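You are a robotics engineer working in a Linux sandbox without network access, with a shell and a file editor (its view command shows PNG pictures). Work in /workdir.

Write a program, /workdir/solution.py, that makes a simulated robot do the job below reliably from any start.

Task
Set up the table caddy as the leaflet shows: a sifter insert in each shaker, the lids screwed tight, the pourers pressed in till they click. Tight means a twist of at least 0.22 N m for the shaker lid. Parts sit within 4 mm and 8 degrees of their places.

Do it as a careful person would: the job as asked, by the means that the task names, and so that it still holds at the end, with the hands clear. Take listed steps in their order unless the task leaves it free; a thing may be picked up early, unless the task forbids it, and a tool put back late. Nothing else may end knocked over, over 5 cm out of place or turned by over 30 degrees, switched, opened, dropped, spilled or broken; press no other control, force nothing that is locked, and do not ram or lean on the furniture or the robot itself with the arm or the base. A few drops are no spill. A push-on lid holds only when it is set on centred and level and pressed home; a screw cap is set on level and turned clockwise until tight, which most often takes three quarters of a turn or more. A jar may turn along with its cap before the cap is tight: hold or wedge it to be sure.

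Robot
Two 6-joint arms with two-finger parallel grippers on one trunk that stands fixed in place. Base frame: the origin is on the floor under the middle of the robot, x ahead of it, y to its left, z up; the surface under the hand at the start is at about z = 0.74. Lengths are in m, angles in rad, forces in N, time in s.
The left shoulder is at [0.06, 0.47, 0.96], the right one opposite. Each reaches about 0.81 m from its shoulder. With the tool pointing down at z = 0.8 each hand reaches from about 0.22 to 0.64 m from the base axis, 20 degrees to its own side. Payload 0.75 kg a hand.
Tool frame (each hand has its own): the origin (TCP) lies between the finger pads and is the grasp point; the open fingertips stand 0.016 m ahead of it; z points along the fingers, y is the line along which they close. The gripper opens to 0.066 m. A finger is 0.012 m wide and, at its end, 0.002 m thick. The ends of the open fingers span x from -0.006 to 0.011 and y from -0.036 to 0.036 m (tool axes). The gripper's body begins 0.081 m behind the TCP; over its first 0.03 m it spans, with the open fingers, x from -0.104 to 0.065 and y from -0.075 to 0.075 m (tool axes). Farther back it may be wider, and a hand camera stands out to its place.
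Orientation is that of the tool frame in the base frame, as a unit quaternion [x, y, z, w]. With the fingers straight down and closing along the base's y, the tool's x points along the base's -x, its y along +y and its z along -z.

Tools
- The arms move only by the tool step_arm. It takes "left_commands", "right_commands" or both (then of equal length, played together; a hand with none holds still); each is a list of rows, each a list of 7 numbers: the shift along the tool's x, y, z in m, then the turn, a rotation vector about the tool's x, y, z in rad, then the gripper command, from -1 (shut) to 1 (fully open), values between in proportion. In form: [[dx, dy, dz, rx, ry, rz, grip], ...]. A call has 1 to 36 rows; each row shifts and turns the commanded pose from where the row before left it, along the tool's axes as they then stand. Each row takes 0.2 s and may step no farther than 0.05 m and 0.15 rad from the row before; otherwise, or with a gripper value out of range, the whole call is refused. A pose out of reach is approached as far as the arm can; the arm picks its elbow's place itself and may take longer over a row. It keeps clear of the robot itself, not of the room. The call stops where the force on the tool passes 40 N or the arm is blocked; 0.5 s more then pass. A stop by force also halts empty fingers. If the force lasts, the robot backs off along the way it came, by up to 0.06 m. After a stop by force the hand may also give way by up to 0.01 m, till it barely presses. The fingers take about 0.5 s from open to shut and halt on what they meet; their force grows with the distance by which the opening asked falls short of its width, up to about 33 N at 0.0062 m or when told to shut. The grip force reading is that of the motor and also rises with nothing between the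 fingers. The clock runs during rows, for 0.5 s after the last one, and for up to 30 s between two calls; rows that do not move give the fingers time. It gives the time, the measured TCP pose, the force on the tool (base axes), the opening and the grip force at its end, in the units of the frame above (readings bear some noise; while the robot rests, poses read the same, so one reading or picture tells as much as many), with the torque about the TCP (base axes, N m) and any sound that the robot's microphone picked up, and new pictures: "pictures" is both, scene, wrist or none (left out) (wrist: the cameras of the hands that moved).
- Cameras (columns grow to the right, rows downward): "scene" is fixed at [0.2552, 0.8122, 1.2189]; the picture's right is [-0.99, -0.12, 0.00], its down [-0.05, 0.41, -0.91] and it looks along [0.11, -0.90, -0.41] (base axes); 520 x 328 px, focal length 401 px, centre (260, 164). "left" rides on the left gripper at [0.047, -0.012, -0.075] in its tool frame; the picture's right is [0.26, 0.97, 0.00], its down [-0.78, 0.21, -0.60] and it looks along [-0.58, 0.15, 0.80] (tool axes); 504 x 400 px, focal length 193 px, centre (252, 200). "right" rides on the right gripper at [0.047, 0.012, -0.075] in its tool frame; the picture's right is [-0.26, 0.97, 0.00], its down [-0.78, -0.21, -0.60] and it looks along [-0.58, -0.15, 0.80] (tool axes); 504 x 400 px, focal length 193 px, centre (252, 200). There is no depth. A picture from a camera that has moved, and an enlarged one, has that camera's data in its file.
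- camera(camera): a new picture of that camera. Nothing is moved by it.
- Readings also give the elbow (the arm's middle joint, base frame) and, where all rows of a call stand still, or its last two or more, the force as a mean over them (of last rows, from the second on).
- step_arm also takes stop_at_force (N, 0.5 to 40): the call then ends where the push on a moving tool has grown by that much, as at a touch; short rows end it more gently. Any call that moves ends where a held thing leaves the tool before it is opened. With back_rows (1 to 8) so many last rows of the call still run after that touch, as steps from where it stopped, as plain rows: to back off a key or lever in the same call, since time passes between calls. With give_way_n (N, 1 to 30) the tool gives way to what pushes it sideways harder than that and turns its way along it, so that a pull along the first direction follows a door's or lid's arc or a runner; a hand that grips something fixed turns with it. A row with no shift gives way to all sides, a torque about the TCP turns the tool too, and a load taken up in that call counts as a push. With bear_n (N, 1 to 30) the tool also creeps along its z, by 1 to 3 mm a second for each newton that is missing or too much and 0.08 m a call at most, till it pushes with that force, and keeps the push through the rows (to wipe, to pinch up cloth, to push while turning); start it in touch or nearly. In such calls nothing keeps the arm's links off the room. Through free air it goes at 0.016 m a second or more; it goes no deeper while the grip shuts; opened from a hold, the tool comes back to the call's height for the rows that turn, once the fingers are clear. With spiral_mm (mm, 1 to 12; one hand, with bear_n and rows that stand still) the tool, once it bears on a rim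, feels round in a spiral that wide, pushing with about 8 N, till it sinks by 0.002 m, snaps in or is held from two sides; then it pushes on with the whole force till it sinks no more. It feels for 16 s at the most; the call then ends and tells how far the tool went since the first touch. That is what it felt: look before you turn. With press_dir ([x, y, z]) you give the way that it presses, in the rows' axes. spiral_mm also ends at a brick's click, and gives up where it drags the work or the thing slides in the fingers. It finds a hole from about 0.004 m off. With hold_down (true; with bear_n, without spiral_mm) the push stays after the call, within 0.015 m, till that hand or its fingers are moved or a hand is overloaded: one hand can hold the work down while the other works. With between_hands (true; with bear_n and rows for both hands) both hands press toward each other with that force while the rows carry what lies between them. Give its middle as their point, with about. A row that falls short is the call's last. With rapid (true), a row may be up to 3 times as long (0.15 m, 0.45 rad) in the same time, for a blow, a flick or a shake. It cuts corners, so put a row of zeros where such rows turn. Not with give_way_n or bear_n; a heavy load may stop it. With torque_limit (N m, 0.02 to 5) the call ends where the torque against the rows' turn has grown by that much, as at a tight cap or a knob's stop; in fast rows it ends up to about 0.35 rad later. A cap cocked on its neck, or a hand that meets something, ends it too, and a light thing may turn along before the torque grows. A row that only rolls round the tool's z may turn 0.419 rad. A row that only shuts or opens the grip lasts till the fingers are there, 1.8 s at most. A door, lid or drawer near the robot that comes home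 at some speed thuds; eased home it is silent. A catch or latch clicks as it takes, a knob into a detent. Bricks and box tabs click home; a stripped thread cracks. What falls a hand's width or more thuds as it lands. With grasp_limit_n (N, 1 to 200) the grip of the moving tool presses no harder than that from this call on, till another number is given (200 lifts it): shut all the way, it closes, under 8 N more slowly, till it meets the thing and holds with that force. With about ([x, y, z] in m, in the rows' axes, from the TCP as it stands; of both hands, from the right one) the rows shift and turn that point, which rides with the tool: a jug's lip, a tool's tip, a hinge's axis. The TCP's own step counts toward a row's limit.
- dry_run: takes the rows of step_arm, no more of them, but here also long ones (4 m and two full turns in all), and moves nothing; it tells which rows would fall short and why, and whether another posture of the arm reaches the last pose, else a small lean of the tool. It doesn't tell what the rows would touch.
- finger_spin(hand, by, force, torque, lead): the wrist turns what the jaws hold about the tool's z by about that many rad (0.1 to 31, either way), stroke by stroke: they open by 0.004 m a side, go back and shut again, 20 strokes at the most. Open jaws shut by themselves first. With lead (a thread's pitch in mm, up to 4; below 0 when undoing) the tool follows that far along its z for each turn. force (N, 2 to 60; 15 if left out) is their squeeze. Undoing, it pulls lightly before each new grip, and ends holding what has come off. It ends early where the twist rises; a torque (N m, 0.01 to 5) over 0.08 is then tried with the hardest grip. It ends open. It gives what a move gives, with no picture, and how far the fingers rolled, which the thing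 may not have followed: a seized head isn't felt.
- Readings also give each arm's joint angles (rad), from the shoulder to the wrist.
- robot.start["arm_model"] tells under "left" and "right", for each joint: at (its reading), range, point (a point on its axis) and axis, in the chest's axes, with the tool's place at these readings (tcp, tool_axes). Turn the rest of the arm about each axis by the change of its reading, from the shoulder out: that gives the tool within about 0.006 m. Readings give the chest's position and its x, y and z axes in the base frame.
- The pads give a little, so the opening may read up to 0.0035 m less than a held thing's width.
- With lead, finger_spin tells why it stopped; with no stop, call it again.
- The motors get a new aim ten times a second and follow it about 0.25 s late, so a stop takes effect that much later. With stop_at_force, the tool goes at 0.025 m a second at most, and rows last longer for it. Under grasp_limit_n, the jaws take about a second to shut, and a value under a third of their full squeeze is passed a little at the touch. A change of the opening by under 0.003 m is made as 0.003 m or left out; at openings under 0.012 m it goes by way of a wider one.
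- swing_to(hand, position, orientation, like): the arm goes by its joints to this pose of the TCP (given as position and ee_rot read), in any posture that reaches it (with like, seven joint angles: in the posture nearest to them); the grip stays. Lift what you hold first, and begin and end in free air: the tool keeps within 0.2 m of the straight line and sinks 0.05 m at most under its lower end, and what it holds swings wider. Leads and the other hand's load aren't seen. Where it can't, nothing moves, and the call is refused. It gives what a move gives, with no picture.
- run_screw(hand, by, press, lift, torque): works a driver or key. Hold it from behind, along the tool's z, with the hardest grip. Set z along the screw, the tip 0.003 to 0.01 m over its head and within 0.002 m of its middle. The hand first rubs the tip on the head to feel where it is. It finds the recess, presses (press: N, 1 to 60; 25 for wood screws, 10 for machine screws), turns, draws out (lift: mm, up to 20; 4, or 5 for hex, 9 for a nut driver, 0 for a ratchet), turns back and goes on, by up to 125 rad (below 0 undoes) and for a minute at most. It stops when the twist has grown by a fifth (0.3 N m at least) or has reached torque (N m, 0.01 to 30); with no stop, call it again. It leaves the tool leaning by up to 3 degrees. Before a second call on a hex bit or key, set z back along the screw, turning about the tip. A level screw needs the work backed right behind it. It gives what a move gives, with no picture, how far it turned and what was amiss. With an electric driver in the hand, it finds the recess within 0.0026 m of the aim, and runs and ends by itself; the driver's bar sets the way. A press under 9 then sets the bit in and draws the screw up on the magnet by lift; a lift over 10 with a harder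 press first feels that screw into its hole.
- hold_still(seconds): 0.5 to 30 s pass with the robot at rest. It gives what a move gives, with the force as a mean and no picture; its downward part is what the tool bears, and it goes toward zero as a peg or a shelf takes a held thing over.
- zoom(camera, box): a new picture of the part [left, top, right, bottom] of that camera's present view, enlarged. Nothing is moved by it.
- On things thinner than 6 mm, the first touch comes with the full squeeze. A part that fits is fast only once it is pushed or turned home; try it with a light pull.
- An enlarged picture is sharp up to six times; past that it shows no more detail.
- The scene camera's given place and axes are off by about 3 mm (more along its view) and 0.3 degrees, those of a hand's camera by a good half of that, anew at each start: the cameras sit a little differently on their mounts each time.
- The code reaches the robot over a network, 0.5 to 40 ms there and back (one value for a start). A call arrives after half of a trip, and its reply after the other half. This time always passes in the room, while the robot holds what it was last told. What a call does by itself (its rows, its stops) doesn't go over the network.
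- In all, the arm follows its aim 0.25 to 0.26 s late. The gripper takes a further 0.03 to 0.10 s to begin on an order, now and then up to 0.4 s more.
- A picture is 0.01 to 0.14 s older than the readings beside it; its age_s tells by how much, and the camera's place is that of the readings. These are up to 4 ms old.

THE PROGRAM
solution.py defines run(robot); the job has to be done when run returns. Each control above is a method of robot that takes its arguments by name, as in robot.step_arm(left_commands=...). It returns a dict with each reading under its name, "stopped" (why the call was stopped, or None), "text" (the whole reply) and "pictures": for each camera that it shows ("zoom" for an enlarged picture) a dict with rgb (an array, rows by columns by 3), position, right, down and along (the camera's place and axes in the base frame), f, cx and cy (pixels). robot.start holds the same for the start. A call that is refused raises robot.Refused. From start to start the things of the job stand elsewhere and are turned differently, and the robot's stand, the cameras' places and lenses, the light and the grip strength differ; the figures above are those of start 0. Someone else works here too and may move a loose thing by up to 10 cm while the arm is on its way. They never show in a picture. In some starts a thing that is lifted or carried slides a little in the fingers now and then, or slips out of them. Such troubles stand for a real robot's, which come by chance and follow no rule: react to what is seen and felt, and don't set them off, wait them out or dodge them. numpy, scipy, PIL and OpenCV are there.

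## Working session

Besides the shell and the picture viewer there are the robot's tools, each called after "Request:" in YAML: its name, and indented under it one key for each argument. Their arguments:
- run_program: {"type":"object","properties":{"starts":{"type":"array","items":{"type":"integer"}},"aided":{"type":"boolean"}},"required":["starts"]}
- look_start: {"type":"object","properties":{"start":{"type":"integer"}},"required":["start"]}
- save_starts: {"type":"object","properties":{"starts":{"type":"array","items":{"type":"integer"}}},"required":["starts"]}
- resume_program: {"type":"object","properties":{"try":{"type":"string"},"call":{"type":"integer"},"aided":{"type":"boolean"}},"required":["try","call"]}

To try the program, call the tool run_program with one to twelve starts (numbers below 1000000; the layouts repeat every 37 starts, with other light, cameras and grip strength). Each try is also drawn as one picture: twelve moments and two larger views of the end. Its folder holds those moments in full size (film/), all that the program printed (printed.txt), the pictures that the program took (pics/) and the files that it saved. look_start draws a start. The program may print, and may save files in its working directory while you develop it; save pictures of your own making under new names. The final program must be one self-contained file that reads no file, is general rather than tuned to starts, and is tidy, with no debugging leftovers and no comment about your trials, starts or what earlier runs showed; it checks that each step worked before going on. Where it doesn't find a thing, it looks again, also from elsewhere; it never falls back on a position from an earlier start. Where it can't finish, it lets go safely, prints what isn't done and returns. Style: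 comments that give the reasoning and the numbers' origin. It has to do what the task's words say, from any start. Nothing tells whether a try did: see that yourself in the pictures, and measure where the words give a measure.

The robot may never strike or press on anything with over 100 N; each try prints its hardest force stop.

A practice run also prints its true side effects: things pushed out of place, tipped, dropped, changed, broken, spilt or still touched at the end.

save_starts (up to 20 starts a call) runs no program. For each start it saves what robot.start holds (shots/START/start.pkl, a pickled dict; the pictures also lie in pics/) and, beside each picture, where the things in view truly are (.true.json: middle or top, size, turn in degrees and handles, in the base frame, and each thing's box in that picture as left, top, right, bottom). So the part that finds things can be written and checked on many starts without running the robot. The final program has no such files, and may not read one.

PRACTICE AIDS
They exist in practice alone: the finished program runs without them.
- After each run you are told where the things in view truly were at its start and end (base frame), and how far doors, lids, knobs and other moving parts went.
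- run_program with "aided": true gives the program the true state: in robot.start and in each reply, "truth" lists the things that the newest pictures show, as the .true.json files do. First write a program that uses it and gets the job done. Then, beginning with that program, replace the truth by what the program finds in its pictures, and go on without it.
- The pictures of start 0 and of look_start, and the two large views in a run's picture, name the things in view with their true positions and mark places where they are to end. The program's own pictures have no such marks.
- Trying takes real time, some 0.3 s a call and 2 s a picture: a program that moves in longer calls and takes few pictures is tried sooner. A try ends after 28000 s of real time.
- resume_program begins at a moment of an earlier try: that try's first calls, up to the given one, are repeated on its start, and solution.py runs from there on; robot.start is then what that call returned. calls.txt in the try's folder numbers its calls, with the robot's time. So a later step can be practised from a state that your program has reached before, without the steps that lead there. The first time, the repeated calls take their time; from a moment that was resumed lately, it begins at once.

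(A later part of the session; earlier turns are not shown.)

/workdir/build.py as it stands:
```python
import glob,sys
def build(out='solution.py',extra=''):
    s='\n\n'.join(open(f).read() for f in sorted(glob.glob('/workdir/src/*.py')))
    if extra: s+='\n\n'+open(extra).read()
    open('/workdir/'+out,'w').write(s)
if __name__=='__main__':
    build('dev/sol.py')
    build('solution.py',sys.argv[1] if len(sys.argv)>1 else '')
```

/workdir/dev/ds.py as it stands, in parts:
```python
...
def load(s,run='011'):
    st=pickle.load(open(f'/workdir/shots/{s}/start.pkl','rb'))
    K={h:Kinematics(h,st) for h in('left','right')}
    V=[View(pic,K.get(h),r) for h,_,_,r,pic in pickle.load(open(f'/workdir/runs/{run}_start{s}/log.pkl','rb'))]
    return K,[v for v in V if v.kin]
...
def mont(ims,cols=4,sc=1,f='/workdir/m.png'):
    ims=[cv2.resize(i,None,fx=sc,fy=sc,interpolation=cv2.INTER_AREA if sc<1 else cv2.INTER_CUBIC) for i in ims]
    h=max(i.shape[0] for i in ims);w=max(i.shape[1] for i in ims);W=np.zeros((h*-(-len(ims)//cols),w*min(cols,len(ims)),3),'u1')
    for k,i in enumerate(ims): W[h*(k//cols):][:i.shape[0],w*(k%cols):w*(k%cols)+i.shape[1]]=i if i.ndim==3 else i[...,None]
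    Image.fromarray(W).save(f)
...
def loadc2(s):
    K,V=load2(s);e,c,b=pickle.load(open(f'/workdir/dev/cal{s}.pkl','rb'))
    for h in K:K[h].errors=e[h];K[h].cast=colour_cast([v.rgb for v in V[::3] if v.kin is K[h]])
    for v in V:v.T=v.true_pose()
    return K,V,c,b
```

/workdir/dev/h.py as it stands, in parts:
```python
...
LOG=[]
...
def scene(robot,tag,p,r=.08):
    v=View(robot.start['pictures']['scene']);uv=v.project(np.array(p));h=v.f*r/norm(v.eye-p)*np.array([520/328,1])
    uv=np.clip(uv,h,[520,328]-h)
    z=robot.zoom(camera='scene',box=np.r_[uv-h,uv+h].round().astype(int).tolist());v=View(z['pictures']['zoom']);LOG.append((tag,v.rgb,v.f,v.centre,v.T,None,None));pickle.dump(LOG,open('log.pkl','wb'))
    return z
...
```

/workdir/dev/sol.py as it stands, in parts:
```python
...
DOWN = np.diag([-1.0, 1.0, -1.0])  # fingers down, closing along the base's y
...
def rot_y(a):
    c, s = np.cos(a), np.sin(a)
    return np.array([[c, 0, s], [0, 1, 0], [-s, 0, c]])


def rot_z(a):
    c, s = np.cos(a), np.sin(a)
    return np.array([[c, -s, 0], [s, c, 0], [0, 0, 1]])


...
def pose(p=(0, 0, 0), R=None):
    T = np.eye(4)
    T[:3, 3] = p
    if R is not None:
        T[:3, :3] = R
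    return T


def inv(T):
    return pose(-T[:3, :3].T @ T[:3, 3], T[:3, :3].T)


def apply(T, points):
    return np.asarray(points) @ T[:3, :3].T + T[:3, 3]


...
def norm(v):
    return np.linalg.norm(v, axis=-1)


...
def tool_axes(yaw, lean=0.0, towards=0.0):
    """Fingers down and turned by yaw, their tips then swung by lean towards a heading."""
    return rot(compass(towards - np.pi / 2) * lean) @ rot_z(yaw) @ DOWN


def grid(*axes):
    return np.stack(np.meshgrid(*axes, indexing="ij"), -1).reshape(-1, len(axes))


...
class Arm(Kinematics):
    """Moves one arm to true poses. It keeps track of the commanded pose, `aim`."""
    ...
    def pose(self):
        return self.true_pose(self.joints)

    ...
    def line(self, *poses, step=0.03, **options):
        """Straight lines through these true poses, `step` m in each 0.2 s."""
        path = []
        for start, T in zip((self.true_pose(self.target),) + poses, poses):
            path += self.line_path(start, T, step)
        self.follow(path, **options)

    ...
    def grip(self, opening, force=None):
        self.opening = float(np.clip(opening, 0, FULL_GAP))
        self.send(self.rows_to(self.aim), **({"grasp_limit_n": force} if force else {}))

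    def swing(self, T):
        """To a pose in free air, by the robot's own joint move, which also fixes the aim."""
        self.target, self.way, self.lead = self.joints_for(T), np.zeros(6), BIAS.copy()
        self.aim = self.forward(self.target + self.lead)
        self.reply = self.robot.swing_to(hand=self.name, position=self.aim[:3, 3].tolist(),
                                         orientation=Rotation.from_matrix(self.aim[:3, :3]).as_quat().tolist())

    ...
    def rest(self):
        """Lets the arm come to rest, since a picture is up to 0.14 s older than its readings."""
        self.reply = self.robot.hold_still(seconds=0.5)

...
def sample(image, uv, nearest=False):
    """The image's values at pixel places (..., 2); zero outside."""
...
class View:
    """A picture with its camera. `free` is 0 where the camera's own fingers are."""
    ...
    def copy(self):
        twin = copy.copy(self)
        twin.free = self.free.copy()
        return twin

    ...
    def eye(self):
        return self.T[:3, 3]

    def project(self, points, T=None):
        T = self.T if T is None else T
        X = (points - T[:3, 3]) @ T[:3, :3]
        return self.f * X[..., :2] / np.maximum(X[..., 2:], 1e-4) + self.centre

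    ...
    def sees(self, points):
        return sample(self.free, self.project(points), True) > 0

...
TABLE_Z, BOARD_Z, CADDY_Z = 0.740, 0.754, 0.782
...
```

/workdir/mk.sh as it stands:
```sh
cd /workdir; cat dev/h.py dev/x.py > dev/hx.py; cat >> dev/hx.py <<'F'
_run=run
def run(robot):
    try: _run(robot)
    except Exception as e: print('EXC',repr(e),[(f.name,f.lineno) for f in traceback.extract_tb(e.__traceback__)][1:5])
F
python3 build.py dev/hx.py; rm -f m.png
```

View /workdir/m.png

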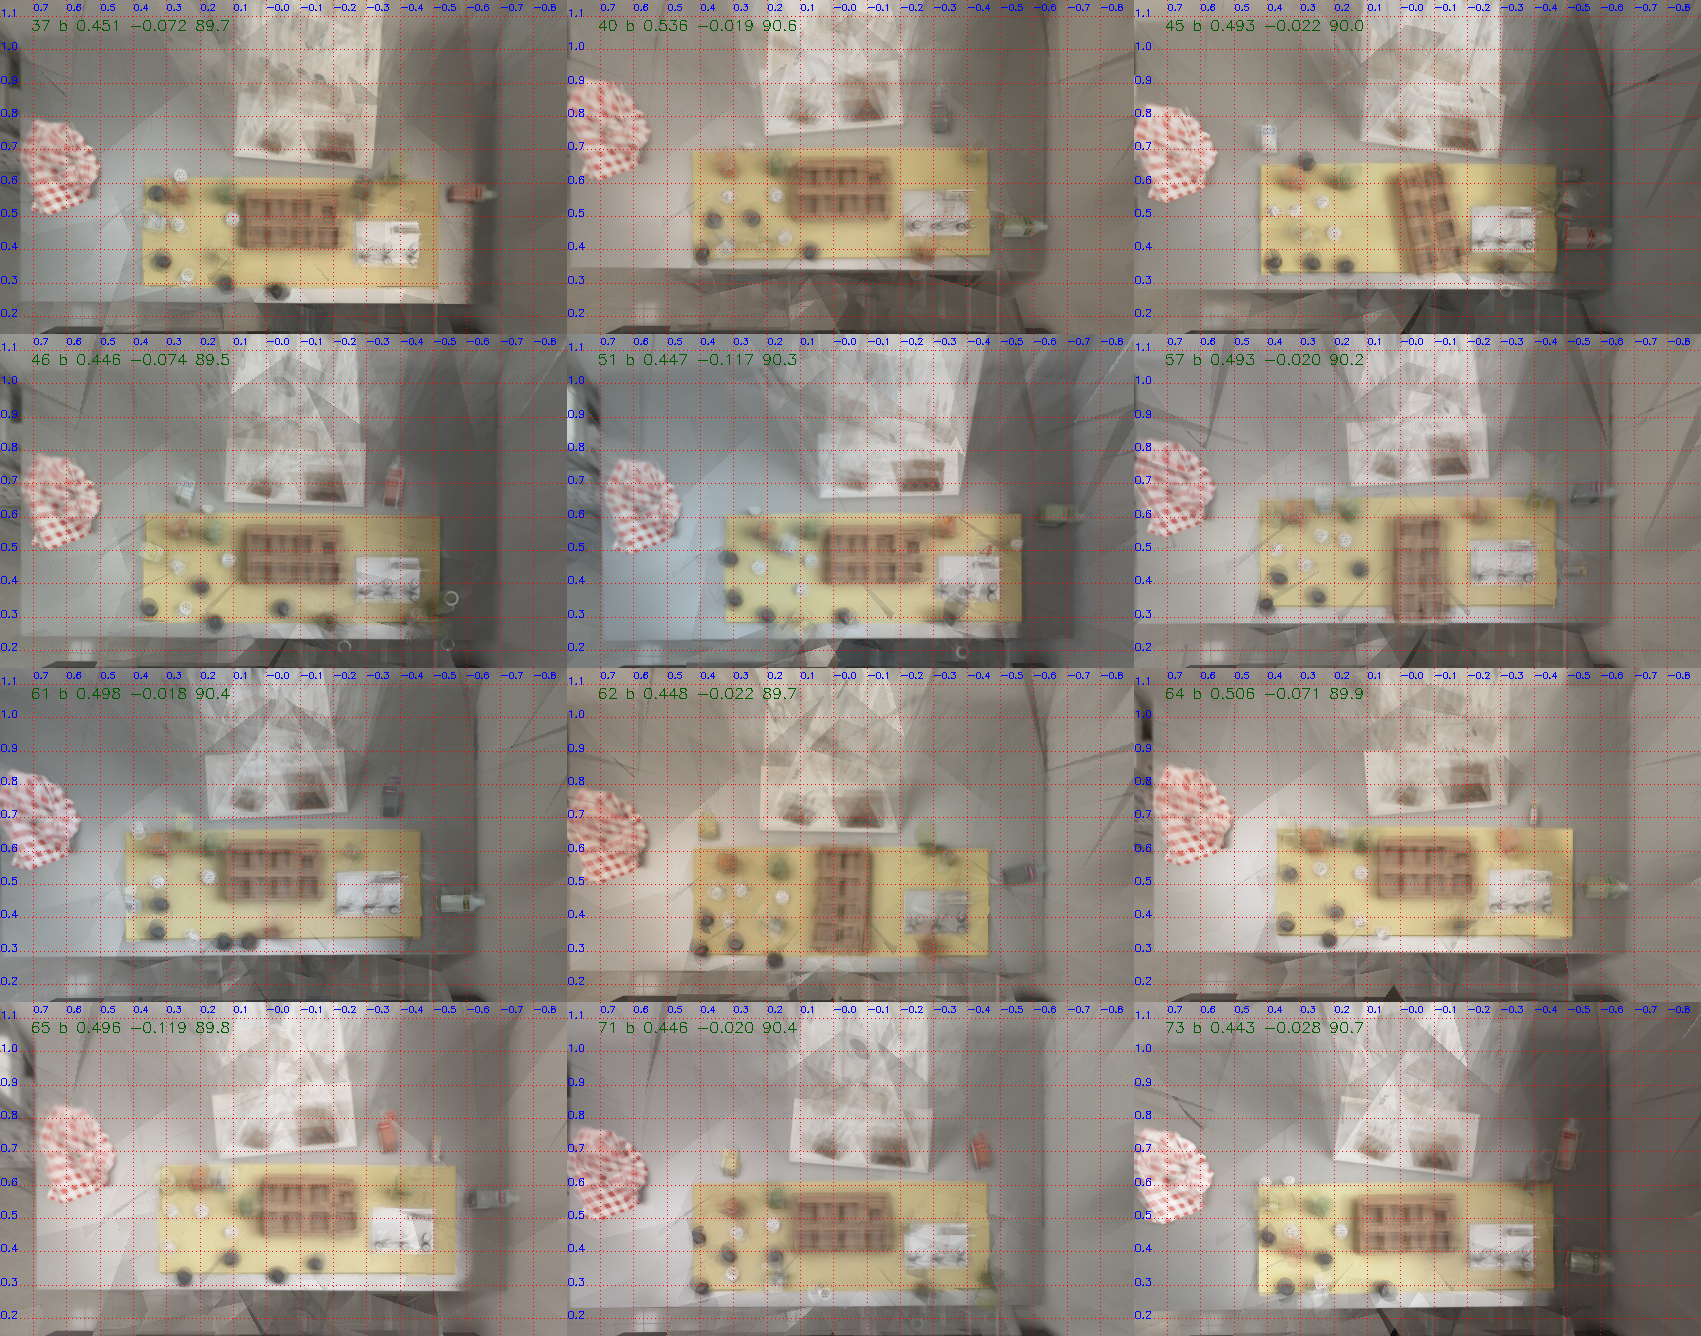

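```bash
cd /workdir/dev; cat > t10.py <<'F'
from ds import *
def mosaic(V,P,shape,pw=6):
    acc=np.zeros((len(P),3));W=np.zeros(len(P))
    for v in V:
        w=v.sees(P)*(v.f/193/norm(P-v.eye))**pw;acc+=w[:,None]*sample(v.rgb,v.project(P));W+=w
    return (255*(acc/(W[:,None]+1e-9)/255)**.8).reshape(*shape,3).astype('u1').copy()
K,V,c,b=loadc2(65);ims=[]
st=.002;xs=np.arange(1.0,.0,-st);zs=np.arange(1.35,.65,-st)
for d in (.56,.60,.64):
    P=grid(zs,xs,[b[1]-d])[:,[1,2,0]];im=mosaic([v for v in V[48::3]],P,(len(zs),len(xs)),2)
    for z in np.arange(.7,1.35,.1): im[int((1.35-z)/st),::4]=(255,0,0);cv2.putText(im,'%.1f'%z,(0,int((1.35-z)/st)),0,.35,(0,0,255))
    ims.append(im)
K,V,c,b=loadc2(46)
from scipy.optimize import minimize
us=np.arange(-.25,.25,.001);vs=np.arange(.35,-.03,-.001)
def plane(p,us,vs):
    T=pose([p[0],p[1],TABLE_Z],rot_z(p[2])@rot_y(-p[3]));g=grid(vs,us,[0]);return apply(T,g*[1,-1,1])
def cost(p):
    P=plane(p*[.01,0,.05,.05]+p0,np.arange(-.18,.18,.006),np.arange(.02,.28,.006));S=np.array([np.where(v.sees(P),np.log(sample(v.rgb,v.project(P))[:,2]+8.),np.nan) for v in VV]);S-=np.nanmedian(S,1)[:,None];return np.nanmean(abs(S-np.nanmean(S,0)))
p0=np.array([.635,-.065,0,1.08]);P=plane(p0,us,vs)[::50];VV=[v for v in V[::3] if v.sees(P).mean()>.5]
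r=minimize(cost,np.zeros(4),method='Nelder-Mead',options=dict(initial_simplex=np.vstack([np.zeros(4),np.eye(4)]),maxfev=150));p=r.x*[.01,0,.05,.05]+p0;print(p,len(VV))
im=mosaic(VV,plane(p,us,vs),(len(vs),len(us)))
for u in np.arange(-.2,.25,.05): im[::4,int((u+.25)/.001)]=(255,0,0)
for v in np.arange(0,.35,.05): im[int((.35-v)/.001),::4]=(255,0,0)
ims.append(im);ims+=[V[48+3*5].rgb]
K,V,c,b=loadc2(65);ims+=[V[48+3*9].rgb]
mont(ims,3)
F
python3 t10.py
```

```text
[ 0.633 -0.065 -0.035  1.046] 9
```

View /workdir/m.png

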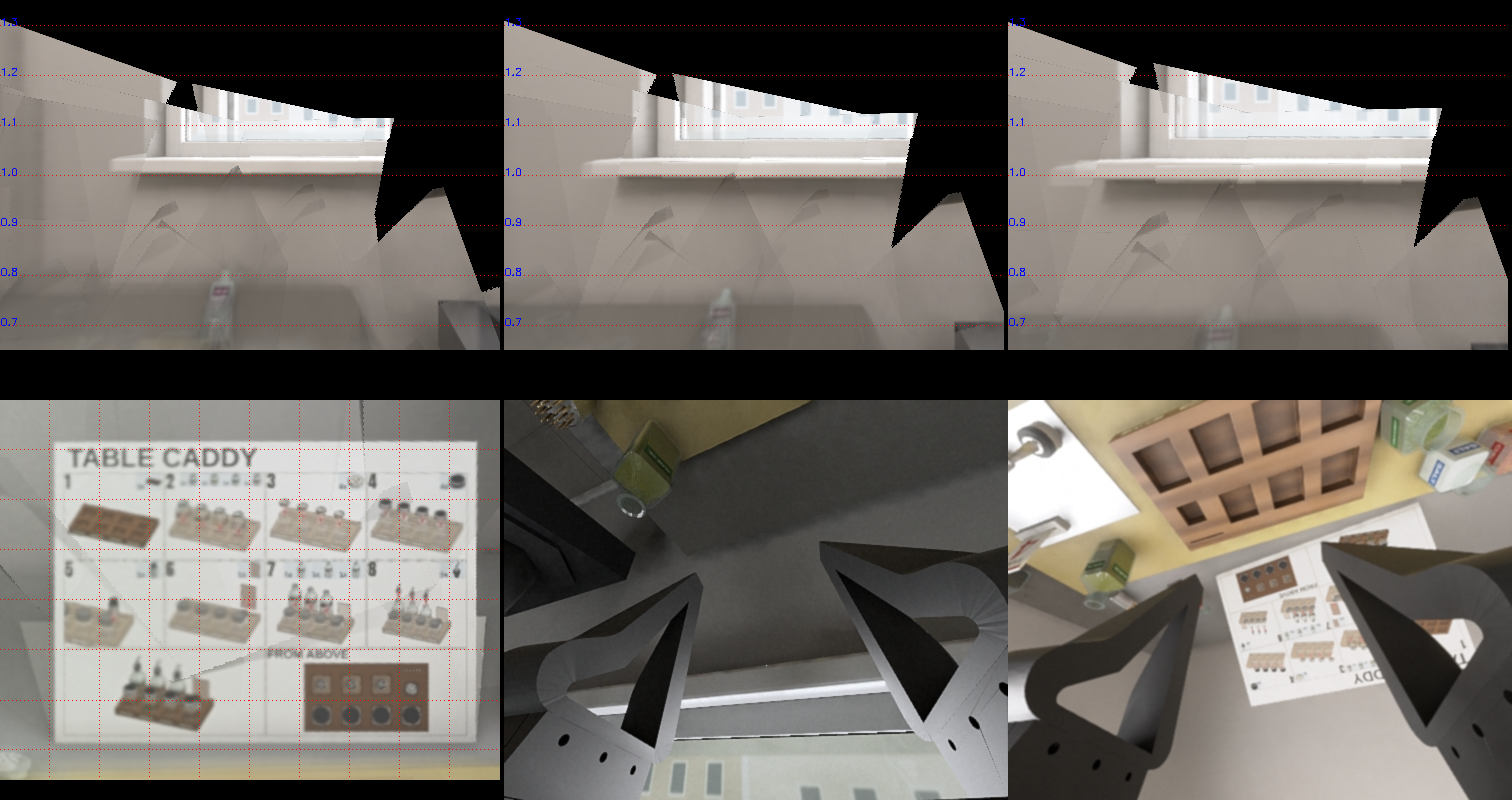

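```bash
cd /workdir
ls runs/033_start5/film runs/024_start5/film | head -40; python3 - <<'F'
from PIL import Image
import glob
f=sorted(glob.glob('/workdir/runs/034_start65/film/*'));print(len(f),Image.open(f[0]).size)
F
```

```text
runs/024_start5/film:
00_158s.png
01_168s.png
02_168s.png
03_177s.png
04_186s.png
05_196s.png
06_196s.png
07_207s.png
08_220s.png
09_232s.png
10_232s.png
11_241s.png

runs/033_start5/film:
00_79s.png
01_87s.png
02_93s.png
03_98s.png
04_104s.png
05_109s.png
06_109s.png
07_115s.png
08_122s.png
09_130s.png
10_137s.png
11_144s.png
12 (640, 400)
```

```bash
cd /workdir; cat > dev/x.py <<'F'
def run(robot):
    L=Arm(robot,'left');R=Arm(robot,'right');R.swing(pose([.25,-.5,1.08],DOWN))
    v=View(robot.start['pictures']['scene']);print(v.eye)
    for k,(yaw,lean,az) in enumerate([(0,0,0),(-.8,0,0),(-1.57,0,0),(1.57,0,0),(0,1.2,0),(-1.57,1.2,0)]):
        L.swing(pose([.42 if lean<1 else .6,.33,1.0 if lean<1 else 1.1],tool_axes(yaw,lean,az)))
        if k==1: L.grip(0)
        if k==2: L.grip(.066)
        L.rest();scene(robot,str(k),apply(L.pose,[0,0,-.1]),.15);LOG[-1]=LOG[-1][:5]+(L.pose,L.gap)
    pickle.dump(LOG,open('log.pkl','wb'))
F
sh mk.sh
```

```text
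(no output)
```

Request:
run_program:
  starts: [5]
  aided: true

```text
start 5: the program ran to its end; ended at 21 s after 21 calls; force stops 0; side effects: none; picture: runs/035_start5/film.png
truly, at the start (base frame, m): wooden caddy block middle [0.475, -0.12, 0.768], turned -90.0 degrees; chilli flakes shaker middle [0.545, 0.207, 0.793], turned -90.0 degrees; sifter insert middle [0.397, 0.196, 0.76], turned -77.0 degrees; oregano shaker middle [0.533, 0.068, 0.793], turned 95.0 degrees; sifter insert middle [0.465, 0.071, 0.76], turned -90.0 degrees; hard cheese shaker middle [0.545, 0.275, 0.793], turned -90.0 degrees; sifter insert middle [0.363, 0.272, 0.76], turned 127.0 degrees; salt shaker middle [0.57, 0.141, 0.793], turned 177.0 degrees; sifter insert middle [0.465, 0.139, 0.76], turned -90.0 degrees; olive oil cruet middle [0.298, -0.383, 0.815], turned -46.0 degrees; chilli oil cruet middle [0.589, -0.546, 0.815], turned 162.0 degrees; vinegar cruet middle [0.288, -0.504, 0.815], turned 82.0 degrees; toothpick pot middle [0.321, -0.304, 0.785], turned -113.0 degrees; table card middle [0.453, -0.45, 0.808], turned -90.0 degrees; shaker lid middle [0.32, 0.023, 0.764], turned -127.0 degrees; shaker lid middle [0.277, -0.063, 0.761], turned 166.0 degrees
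truly, at the end (base frame, m): wooden caddy block middle [0.475, -0.12, 0.768], turned -90.0 degrees; chilli flakes shaker middle [0.545, 0.207, 0.793], turned -90.0 degrees; sifter insert middle [0.397, 0.196, 0.76], turned -77.0 degrees; oregano shaker middle [0.533, 0.068, 0.793], turned 95.0 degrees; sifter insert middle [0.465, 0.071, 0.76], turned -90.0 degrees; hard cheese shaker middle [0.545, 0.275, 0.793], turned -90.0 degrees; sifter insert middle [0.363, 0.272, 0.76], turned 127.0 degrees; salt shaker middle [0.57, 0.141, 0.793], turned 177.0 degrees; sifter insert middle [0.465, 0.139, 0.76], turned -90.0 degrees; olive oil cruet middle [0.298, -0.383, 0.815], turned -46.0 degrees; chilli oil cruet middle [0.589, -0.546, 0.815], turned 162.0 degrees; vinegar cruet middle [0.288, -0.504, 0.815], turned 82.0 degrees; toothpick pot middle [0.321, -0.304, 0.785], turned -113.0 degrees; table card middle [0.453, -0.45, 0.808], turned -90.0 degrees; shaker lid middle [0.32, 0.023, 0.764], turned -127.0 degrees; shaker lid middle [0.277, -0.063, 0.761], turned 166.0 degrees
[ 0.0572 -0.3297  2.2083]
```

Request:
run_program:
  starts: [0]
  aided: true

```text
start 0: the program ran to its end; ended at 22 s after 21 calls; force stops 0; side effects: none; picture: runs/036_start0/film.png
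truly, at the start (base frame, m): wooden caddy block middle [0.475, -0.07, 0.768], turned -90.0 degrees; chilli flakes shaker middle [0.545, 0.257, 0.793], turned -90.0 degrees; sifter insert middle [0.465, 0.257, 0.76], turned -90.0 degrees; oregano shaker middle [0.545, 0.121, 0.793], turned -90.0 degrees; sifter insert middle [0.481, 0.107, 0.76], turned 2.0 degrees; hard cheese shaker middle [0.369, 0.124, 0.793], turned -110.0 degrees; sifter insert middle [0.309, 0.238, 0.76], turned 98.0 degrees; salt shaker middle [0.469, 0.314, 0.793], turned 168.0 degrees; sifter insert middle [0.604, 0.26, 0.76], turned 99.0 degrees; olive oil cruet middle [0.603, -0.369, 0.815], turned 180.0 degrees; chilli oil cruet middle [0.56, -0.596, 0.762], turned -91.0 degrees; vinegar cruet middle [0.553, -0.289, 0.815], turned 76.0 degrees; toothpick pot middle [0.508, -0.273, 0.787], turned -31.0 degrees; table card middle [0.453, -0.4, 0.808], turned -90.0 degrees; shaker lid middle [0.296, 0.118, 0.764], turned -103.0 degrees; shaker lid middle [0.276, -0.026, 0.76], turned 131.0 degrees
truly, at the end (base frame, m): wooden caddy block middle [0.475, -0.07, 0.768], turned -90.0 degrees; chilli flakes shaker middle [0.545, 0.257, 0.793], turned -90.0 degrees; sifter insert middle [0.465, 0.257, 0.76], turned -90.0 degrees; oregano shaker middle [0.545, 0.121, 0.793], turned -90.0 degrees; sifter insert middle [0.481, 0.107, 0.76], turned 2.0 degrees; hard cheese shaker middle [0.369, 0.124, 0.793], turned -110.0 degrees; sifter insert middle [0.309, 0.238, 0.76], turned 98.0 degrees; salt shaker middle [0.469, 0.314, 0.793], turned 168.0 degrees; sifter insert middle [0.604, 0.26, 0.76], turned 99.0 degrees; olive oil cruet middle [0.603, -0.369, 0.815], turned 180.0 degrees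; chilli oil cruet middle [0.56, -0.596, 0.762], turned -91.0 degrees; vinegar cruet middle [0.553, -0.289, 0.815], turned 76.0 degrees; toothpick pot middle [0.508, -0.273, 0.787], turned -31.0 degrees; table card middle [0.453, -0.4, 0.808], turned -90.0 degrees; shaker lid middle [0.296, 0.118, 0.764], turned -103.0 degrees; shaker lid middle [0.276, -0.026, 0.76], turned 131.0 degrees
[0.2552 0.8122 1.2189]
```

```bash
cd /workdir/dev; cat > t11.py <<'F'
from ds import *
L=pickle.load(open('/workdir/runs/036_start0/log.pkl','rb'));ims=[]
for tag,rgb,f,c,T,P,gap in L:
    im=cv2.resize((255*(rgb/255)**.6).astype('u1'),None,fx=1.2,fy=1.2)
    def pr(p):
        X=apply(inv(T)@P,p);return np.round((f*X[...,:2]/X[...,2:]+c)*1.2).astype(int)
    for z in (-.081,-.111):
        q=pr(np.array([[-.104,-.075,z],[.065,-.075,z],[.065,.075,z],[-.104,.075,z]]));cv2.polylines(im,[q],True,(255,0,0))
    cv2.line(im,pr(np.array([0,0,.016])),pr(np.array([0,0,-.2])),(0,255,0));cv2.line(im,pr(np.array([0,0,-.081])),pr(np.array([.065,0,-.081])),(0,0,255))
    ims.append(im)
mont(ims,3)
F
python3 t11.py
```

```text
(no output)
```

View /workdir/m.png

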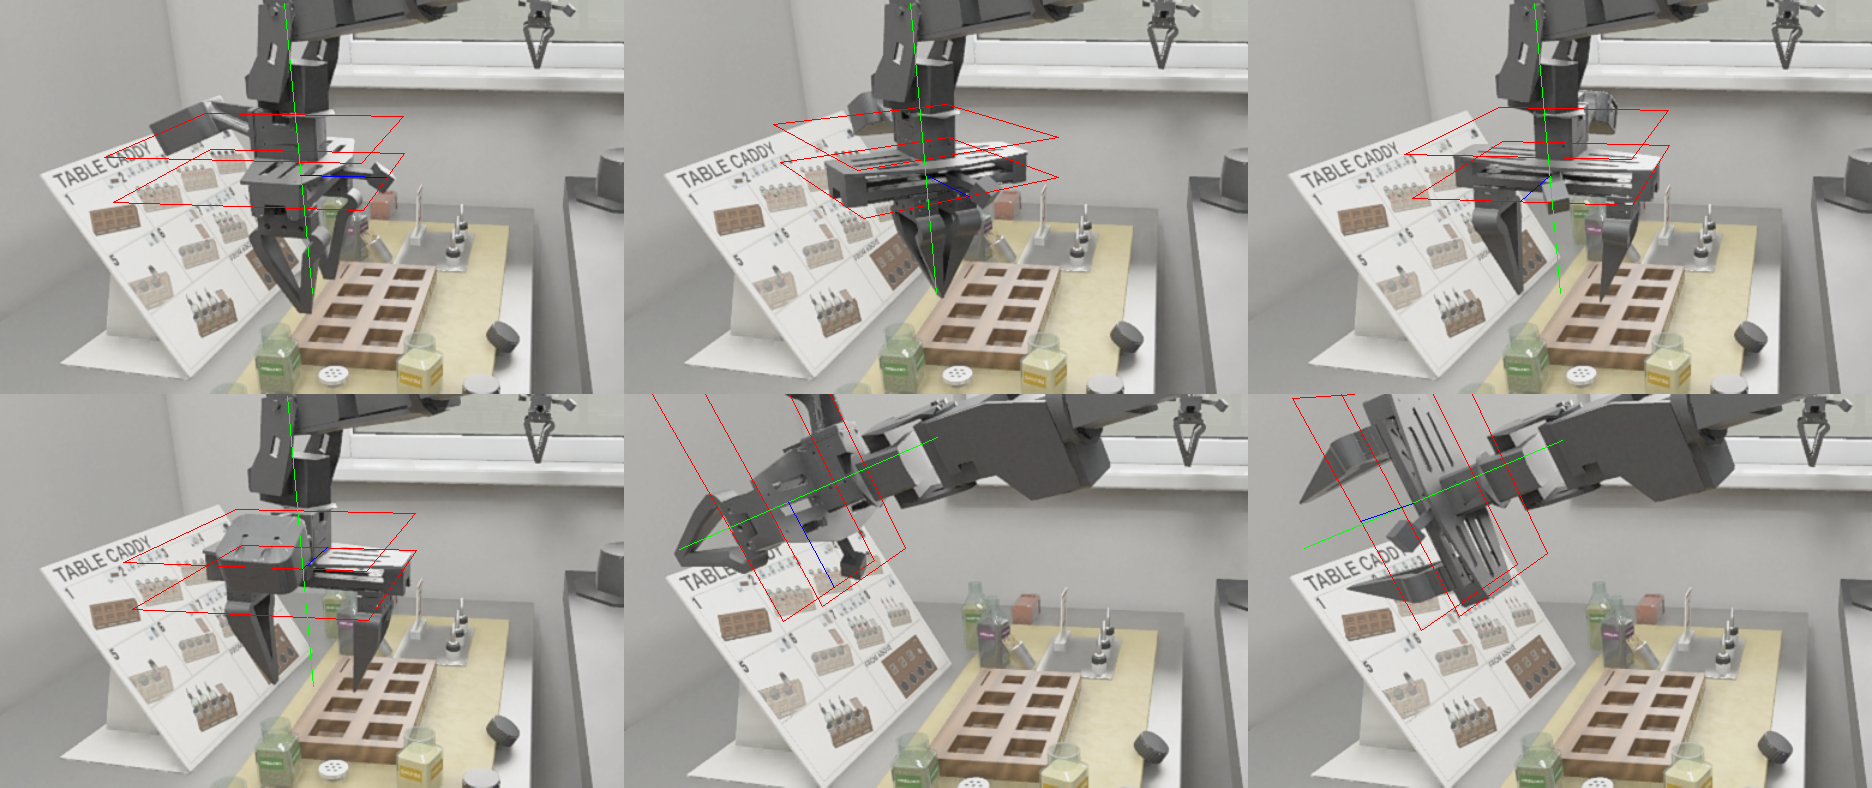

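```bash
cd /workdir; ls runs/026_start5 runs/033_start5; for r in 025 026 027 028 029 030 031 032 033; do f=$(ls runs/${r}_start5/*.py 2>/dev/null | head -1); [ -n "$f" ] && echo $r $(wc -l < $f); done
```

```text
runs/026_start5:
calls.txt
film
film.png
pics
printed.txt
solution.py

runs/033_start5:
calls.txt
film
film.png
log.pkl
pics
printed.txt
solution.py
025 788
026 796
027 788
028 787
029 788
030 792
031 793
032 794
033 805
```

```bash
cd /workdir; for r in 026 028 031 032 033; do echo "#### $r"; sed -n '/^def run(robot):/,/^_run=run/p' runs/${r}_start5/solution.py | grep -v '^_run'; done; cat runs/032_start5/printed.txt | cut -c1-170 | tail -22; cut -c1-170 runs/028_start5/printed.txt | tail -12
```

```text
#### 026
def run(robot):
    L,R,c,b=restore(robot,'5e');G,M2=pickle.load(open('/workdir/dev/tmp3.pkl','rb'));P=M2[:3,3]
    L.grip(.056)
    C=pose(M2[:3,3]*[1,1,0]+UP*(L.pose@inv(G))[2,3])
    for k in range(10):
        Ck=shifted(C,-UP*min(k*.0006,.004))
        L.line(*[Ck@pose(R=rot_z(a))@G for a in (np.linspace(-.6,.6,10) if k else np.linspace(0,.6,6))]);L.grip(0,15)
        L.line(*[Ck@pose(R=rot_z(a))@G for a in np.linspace(.6,-.6,13)[1:]])
        L.grip(.056)
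    L.line(*[Ck@pose(R=rot_z(a))@G for a in np.linspace(-.6,.6,10)]);L.grip(0,15)
    L.line(*[Ck@pose(R=rot_z(a))@G for a in np.linspace(.6,-.2,9)[1:]]);L.grip(.056)
    L.line(*[Ck@pose(R=rot_z(a))@G for a in np.linspace(-.2,.6,7)])
    pickle.dump((G,Ck),open('/workdir/dev/tmp4.pkl','wb'));store('5f',L,R,c,b)
    L.grip(0,15)
    for a in np.arange(.55,-.3,-.06):
        L.line(Ck@pose(R=rot_z(a))@G)
        t=robot.camera(camera='left')['truth'];t=t['things'] if isinstance(t,dict) else t
        f=lambda n:[(x['yaw'],x['centre']) for x in t if n in x['name'] and norm(np.array(x['centre'])-P)<.12][:1]
        print(round(np.degrees(a)),L.reply['left_torque'][2],round(np.degrees(between(L.true_pose(L.target),L.pose)[5]),1),L.reply['left_ft_force'],[y for y,_ in f('lid')+f('oregano')],*f('caddy'))
    L.grip(.056)
def run(robot):
    try: _run(robot)
    except Exception as e: print('EXC',repr(e),[(f.name,f.lineno) for f in traceback.extract_tb(e.__traceback__)][1:5])
#### 028
def run(robot):
    L,R,c,b=restore(robot,'5f');G,Ck=pickle.load(open('/workdir/dev/tmp4.pkl','rb'));P=Ck[:3,3]
    L.grip(0,200);st(L,'g',Ck@pose(R=rot_z(.6))@G)
    print('aim',L.aim[:3,3],'read',L.reply['left_position'])
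    try: L.line(*[Ck@pose(R=rot_z(a))@G for a in np.linspace(.6,-.2,11)[1:]],torque_limit=.15)
    except Stopped as e: pass
    print('read',L.reply['left_position'])
    L.grip(.056);print('read',L.reply['left_position'])
    d=robot.dry_run(left_commands=[[0,0,0,0,0,0,1]]);print({k:v for k,v in d.items() if k in('text',)},list(d))
    d=robot.dry_run(left_commands=[[0,0,.3,0,0,0,1]]);print(d['text'])
    d=robot.dry_run(left_commands=[[0,0,-.01,0,0,0,1],[0,0,0,0,0,6.,1]]);print(d['text'])
def run(robot):
    try: _run(robot)
    except Exception as e: print('EXC',repr(e),[(f.name,f.lineno) for f in traceback.extract_tb(e.__traceback__)][1:5])
#### 031
def run(robot):
    L,R,c,b=restore(robot,'5');off=np.r_[c[:2,3]-[.475,-.12],0]
    R.swing(pose([.3,-.45,1.03],DOWN))
    O=pose(np.array([.288,-.504,.754])+off,rot_z(np.radians(-8)))
    T=O@grasp(.075,0,.3);R.line(pose([.288,-.504,1.0],T[:3,:3]));R.line(shifted(T,UP*.08));R.trim();R.line(T,step=.008);st(R,'at',T);R.grip(0);st(R,'grip');G=inv(O)@R.pose
    R.line(shifted(T,UP*.02),step=.007);R.line(shifted(T,UP*.17))
    M=c@pose([.035,.03,0],rot_z(np.pi/2));R.line(shifted(M,UP*.15)@G);R.line(shifted(M,UP*.03)@G);snapv(R,'hover',M[:3,3]+UP*.05,.08)
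    seat(R,G,M,unit(np.array([-1.,-1,0])),.030,.12,.003,.003,.019,.002);st(R,'in');R.grip(.066);R.line(shifted(R.true_pose(R.target),UP*.1),step=.015)
    print(tru(R,'vinegar'),tru(R,'caddy'))
    O=pose(np.array([.375,-.47,.758])+off);T=O@grasp(.023,0,.3)
    R.line(pose([.375,-.47,1.0],T[:3,:3]));R.line(shifted(T,UP*.08));snapv(R,'pourer',O[:3,3]+UP*.03,.05);R.opening=.05;R.trim();R.line(T,step=.008);st(R,'at',T);R.grip(0);st(R,'grip');G=inv(O)@R.pose
    R.line(shifted(T,UP*.03),step=.007);snapv(R,'lift',(R.pose@inv(G))[:3,3]+UP*.01,.04);R.line(shifted(T,UP*.2));snapv(R,'hand',(R.pose@inv(G))[:3,3]+UP*.03,.04);scene(robot,'sc',(R.pose@inv(G))[:3,3]+UP*.03,.05)
    M=c@pose([.035,.03,.102],rot_z(np.pi/2));R.line(shifted(M,UP*.06)@G);R.line(shifted(M,UP*.01)@G,step=.01);snapv(R,'over',M[:3,3]+UP*.01,.04);scene(robot,'sc2',M[:3,3]+UP*.03,.05)
    print(tru(R,'pourer',M[:3,3]+UP*.04),tru(R,'vinegar'))
    pickle.dump((G,M),open('/workdir/dev/tmp5.pkl','wb'));store('5g',L,R,c,b)
def run(robot):
    try: _run(robot)
    except Exception as e: print('EXC',repr(e),[(f.name,f.lineno) for f in traceback.extract_tb(e.__traceback__)][1:5])
#### 032
def run(robot):
    L,R,c,b=restore(robot,'5g');G,M=pickle.load(open('/workdir/dev/tmp5.pkl','rb'));R.trim()
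    def rep(t): e=between(M,R.pose@inv(G));print(t,np.round(e[:3]*1e3,1),np.round(np.degrees(e[3:5]),1),R.reply['right_ft_force'],R.gap)
    for z in (.002,-.004,-.008,-.012,-.016,-.019):
        R.line(shifted(M,UP*z)@G,step=.003);rep(z)
    snapv(R,'in',M[:3,3]+UP*.0,.04)
    for F in (4,8,12,16,20,25):
        press(R,shifted(M,-UP*.019)@G,-UP*F,M[:3,3]);rep(F)
    snapv(R,'pressed',M[:3,3]+UP*.0,.04)
    press(R,R.pose,-UP*0,M[:3,3]);R.grip(.05);R.line(shifted(R.pose,UP*.06),step=.01);snapv(R,'free',M[:3,3]+UP*.01,.04)
    print(tru(R,'pourer',M[:3,3]+UP*.02),tru(R,'vinegar'),tru(R,'caddy'))
def run(robot):
    try: _run(robot)
    except Exception as e: print('EXC',repr(e),[(f.name,f.lineno) for f in traceback.extract_tb(e.__traceback__)][1:5])
#### 033
def run(robot):
    L,R,c,b=restore(robot,'5');off=np.r_[c[:2,3]-[.475,-.12],0]
    R.swing(pose([.3,-.35,1.03],DOWN))
    O=pose(np.array([.321,-.304,.754])+off,rot_z(.5))
    T=O@grasp(.036,0,.3);R.line(shifted(T,UP*.08));R.trim();R.line(T,step=.008);st(R,'at',T);R.grip(0);st(R,'grip');G=inv(O)@R.pose
    R.line(shifted(T,UP*.02),step=.007);R.line(shifted(T,UP*.1));print(R.gap)
    M=c@pose([.105,.02,0],rot_z(np.pi/2+.5));R.line(shifted(M,UP*.07)@G);R.line(shifted(M,UP*.02)@G);snapv(R,'hover',M[:3,3]+UP*.02,.05)
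    seat(R,G,M,unit(np.array([-1.,-1,0])),.015,.2,.003,.003,.019,.002);st(R,'in');R.grip(.05);R.line(shifted(R.true_pose(R.target),UP*.1),step=.015)
    print(tru(R,'pot'),tru(R,'caddy'))
    O=pose(np.array([.453,-.45,.758])+off,rot_z(np.pi/2));T=O@grasp(.075,0,.3);R.opening=.03
    R.line(shifted(T,UP*.1));R.line(shifted(T,UP*.05));snapv(R,'card',O[:3,3]+UP*.06,.07);R.trim();R.line(T,step=.008);st(R,'at',T);R.grip(0);st(R,'grip');G=inv(O)@R.pose
    R.line(shifted(T,UP*.03),step=.007);R.line(shifted(T,UP*.1));snapv(R,'hand',(R.pose@inv(G))[:3,3]+UP*.04,.06)
    M=c@pose([.105,.0645,0],rot_z(np.pi));R.line(shifted(M,UP*.07)@G);R.line(shifted(M,UP*.01)@G,step=.01);snapv(R,'over',M[:3,3],.04);print(tru(R,'card'),R.gap)
    pickle.dump((G,M),open('/workdir/dev/tmp6.pkl','wb'));store('5h',L,R,c,b)
    d=-M[:3,0];n=-M[:3,1]
    def rep(t): e=between(M,R.pose@inv(G));print(t,np.round(e[:3]*1e3,1),R.reply['right_ft_force'][2])
    f=lambda phi,lat,z,s:shifted(tipped(M,d,.028,phi,lat,z),n*s)@G
    R.line(f(.2,-.005,.005,-.003),step=.005);R.trim();R.line(f(.2,-.005,-.004,-.003),step=.003);rep('touch')
    for s in (-.0015,0,.0015,.003): R.line(f(.2,-.005,-.004,s),step=.001);rep(s)
    snapv(R,'corner',M[:3,3],.04)
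    R.line(f(.2,.002,-.005,.001),step=.002);rep('end');R.line(f(0,.0015,-.007,0),step=.003);rep('up');R.line(f(0,0,-.019,0),step=.004);rep('down');R.grip(.02);R.line(shifted(R.true_pose(R.target),UP*.06),step=.015);snapv(R,'done',M[:3,3]+UP*.03,.07)
    print(tru(R,'card'),tru(R,'caddy'))
def run(robot):
    try: _run(robot)
    except Exception as e: print('EXC',repr(e),[(f.name,f.lineno) for f in traceback.extract_tb(e.__traceback__)][1:5])
0.002 [-0.2 -0.2  1.9] [-0.1 -0. ] [1.1, 1.0, 3.8] 0.0235
-0.004 [1.4 1.4 0.1] [ 0.1 -0.5] [3.5, 4.0, 10.4] 0.0235
-0.008 [ 3.2  1.1 -1.3] [ 0.1 -1. ] [6.7, 4.2, 6.6] 0.0235
-0.012 [  0.6  -1.2 -12. ] [-0.4 -0.1] [0.5, 0.0, 4.4] 0.0235
-0.016 [  2.8  -0.6 -13.4] [-0.1 -0.5] [3.2, 1.6, 4.8] 0.0235
-0.019 [  3.7  -0.6 -14.4] [-0.  -0.7] [1.3, 0.6, 8.0] 0.0235
4 [  3.7  -0.5 -15.4] [ 0.2 -1. ] [6.4, 5.3, 13.3] 0.0235
8 [  3.3  -0.6 -15.7] [ 0.3 -0.8] [-2.5, -3.6, 13.3] 0.0235
TEXT heard: snap ['stopped', 'text', 'time', 'heard', 'truth', 'pictures']
12 [  3.   -0.6 -16.7] [ 0.2 -0.7] [6.6, 5.2, 18.4] 0.0235
16 [  2.7  -0.8 -16.9] [ 0.2 -0.6] [-1.8, -2.1, 18.3] 0.0235
20 [  2.7  -0.8 -17. ] [ 0.2 -0.6] [5.4, 4.4, 25.4] 0.0235
25 [  2.5  -0.9 -17.5] [ 0.2 -0.5] [4.5, 3.1, 28.4] 0.0235
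None (array([ 0.504, -0.155,  0.823]), 90.0, 0) (array([ 0.475, -0.12 ,  0.768]), -90.0, 0)
g [ 0.422  -0.0813  0.8548] err [-0.4  0.1 -3. ] [ 0.1 -0.  -0.2] F [-3.1, 5.5, 2.1] T [-0.04, 0.05, 0.01] g 0.044 23.7
aim [ 0.4245 -0.0881  0.8653] read [0.4234, -0.0851, 0.8547]
read [0.4238, -0.0832, 0.8556]
read [0.4242, -0.083, 0.8561]
{'text': 'every row is in reach'} ['stopped', 'text', 'every row is in reach', 'truth', 'pictures']
left hand would fall short: row 1 (row 1: joint 2 at its end (1 is at the shoulder); short by 0.227 m and 0.0 rad; no clear posture reaches the last pose from here)
left hand would fall short: row 2 (row 2: joint 6 at its end (1 is at the shoulder); short by 0.002 m and 2.251 rad; another posture of the arm reaches the last pose)
```

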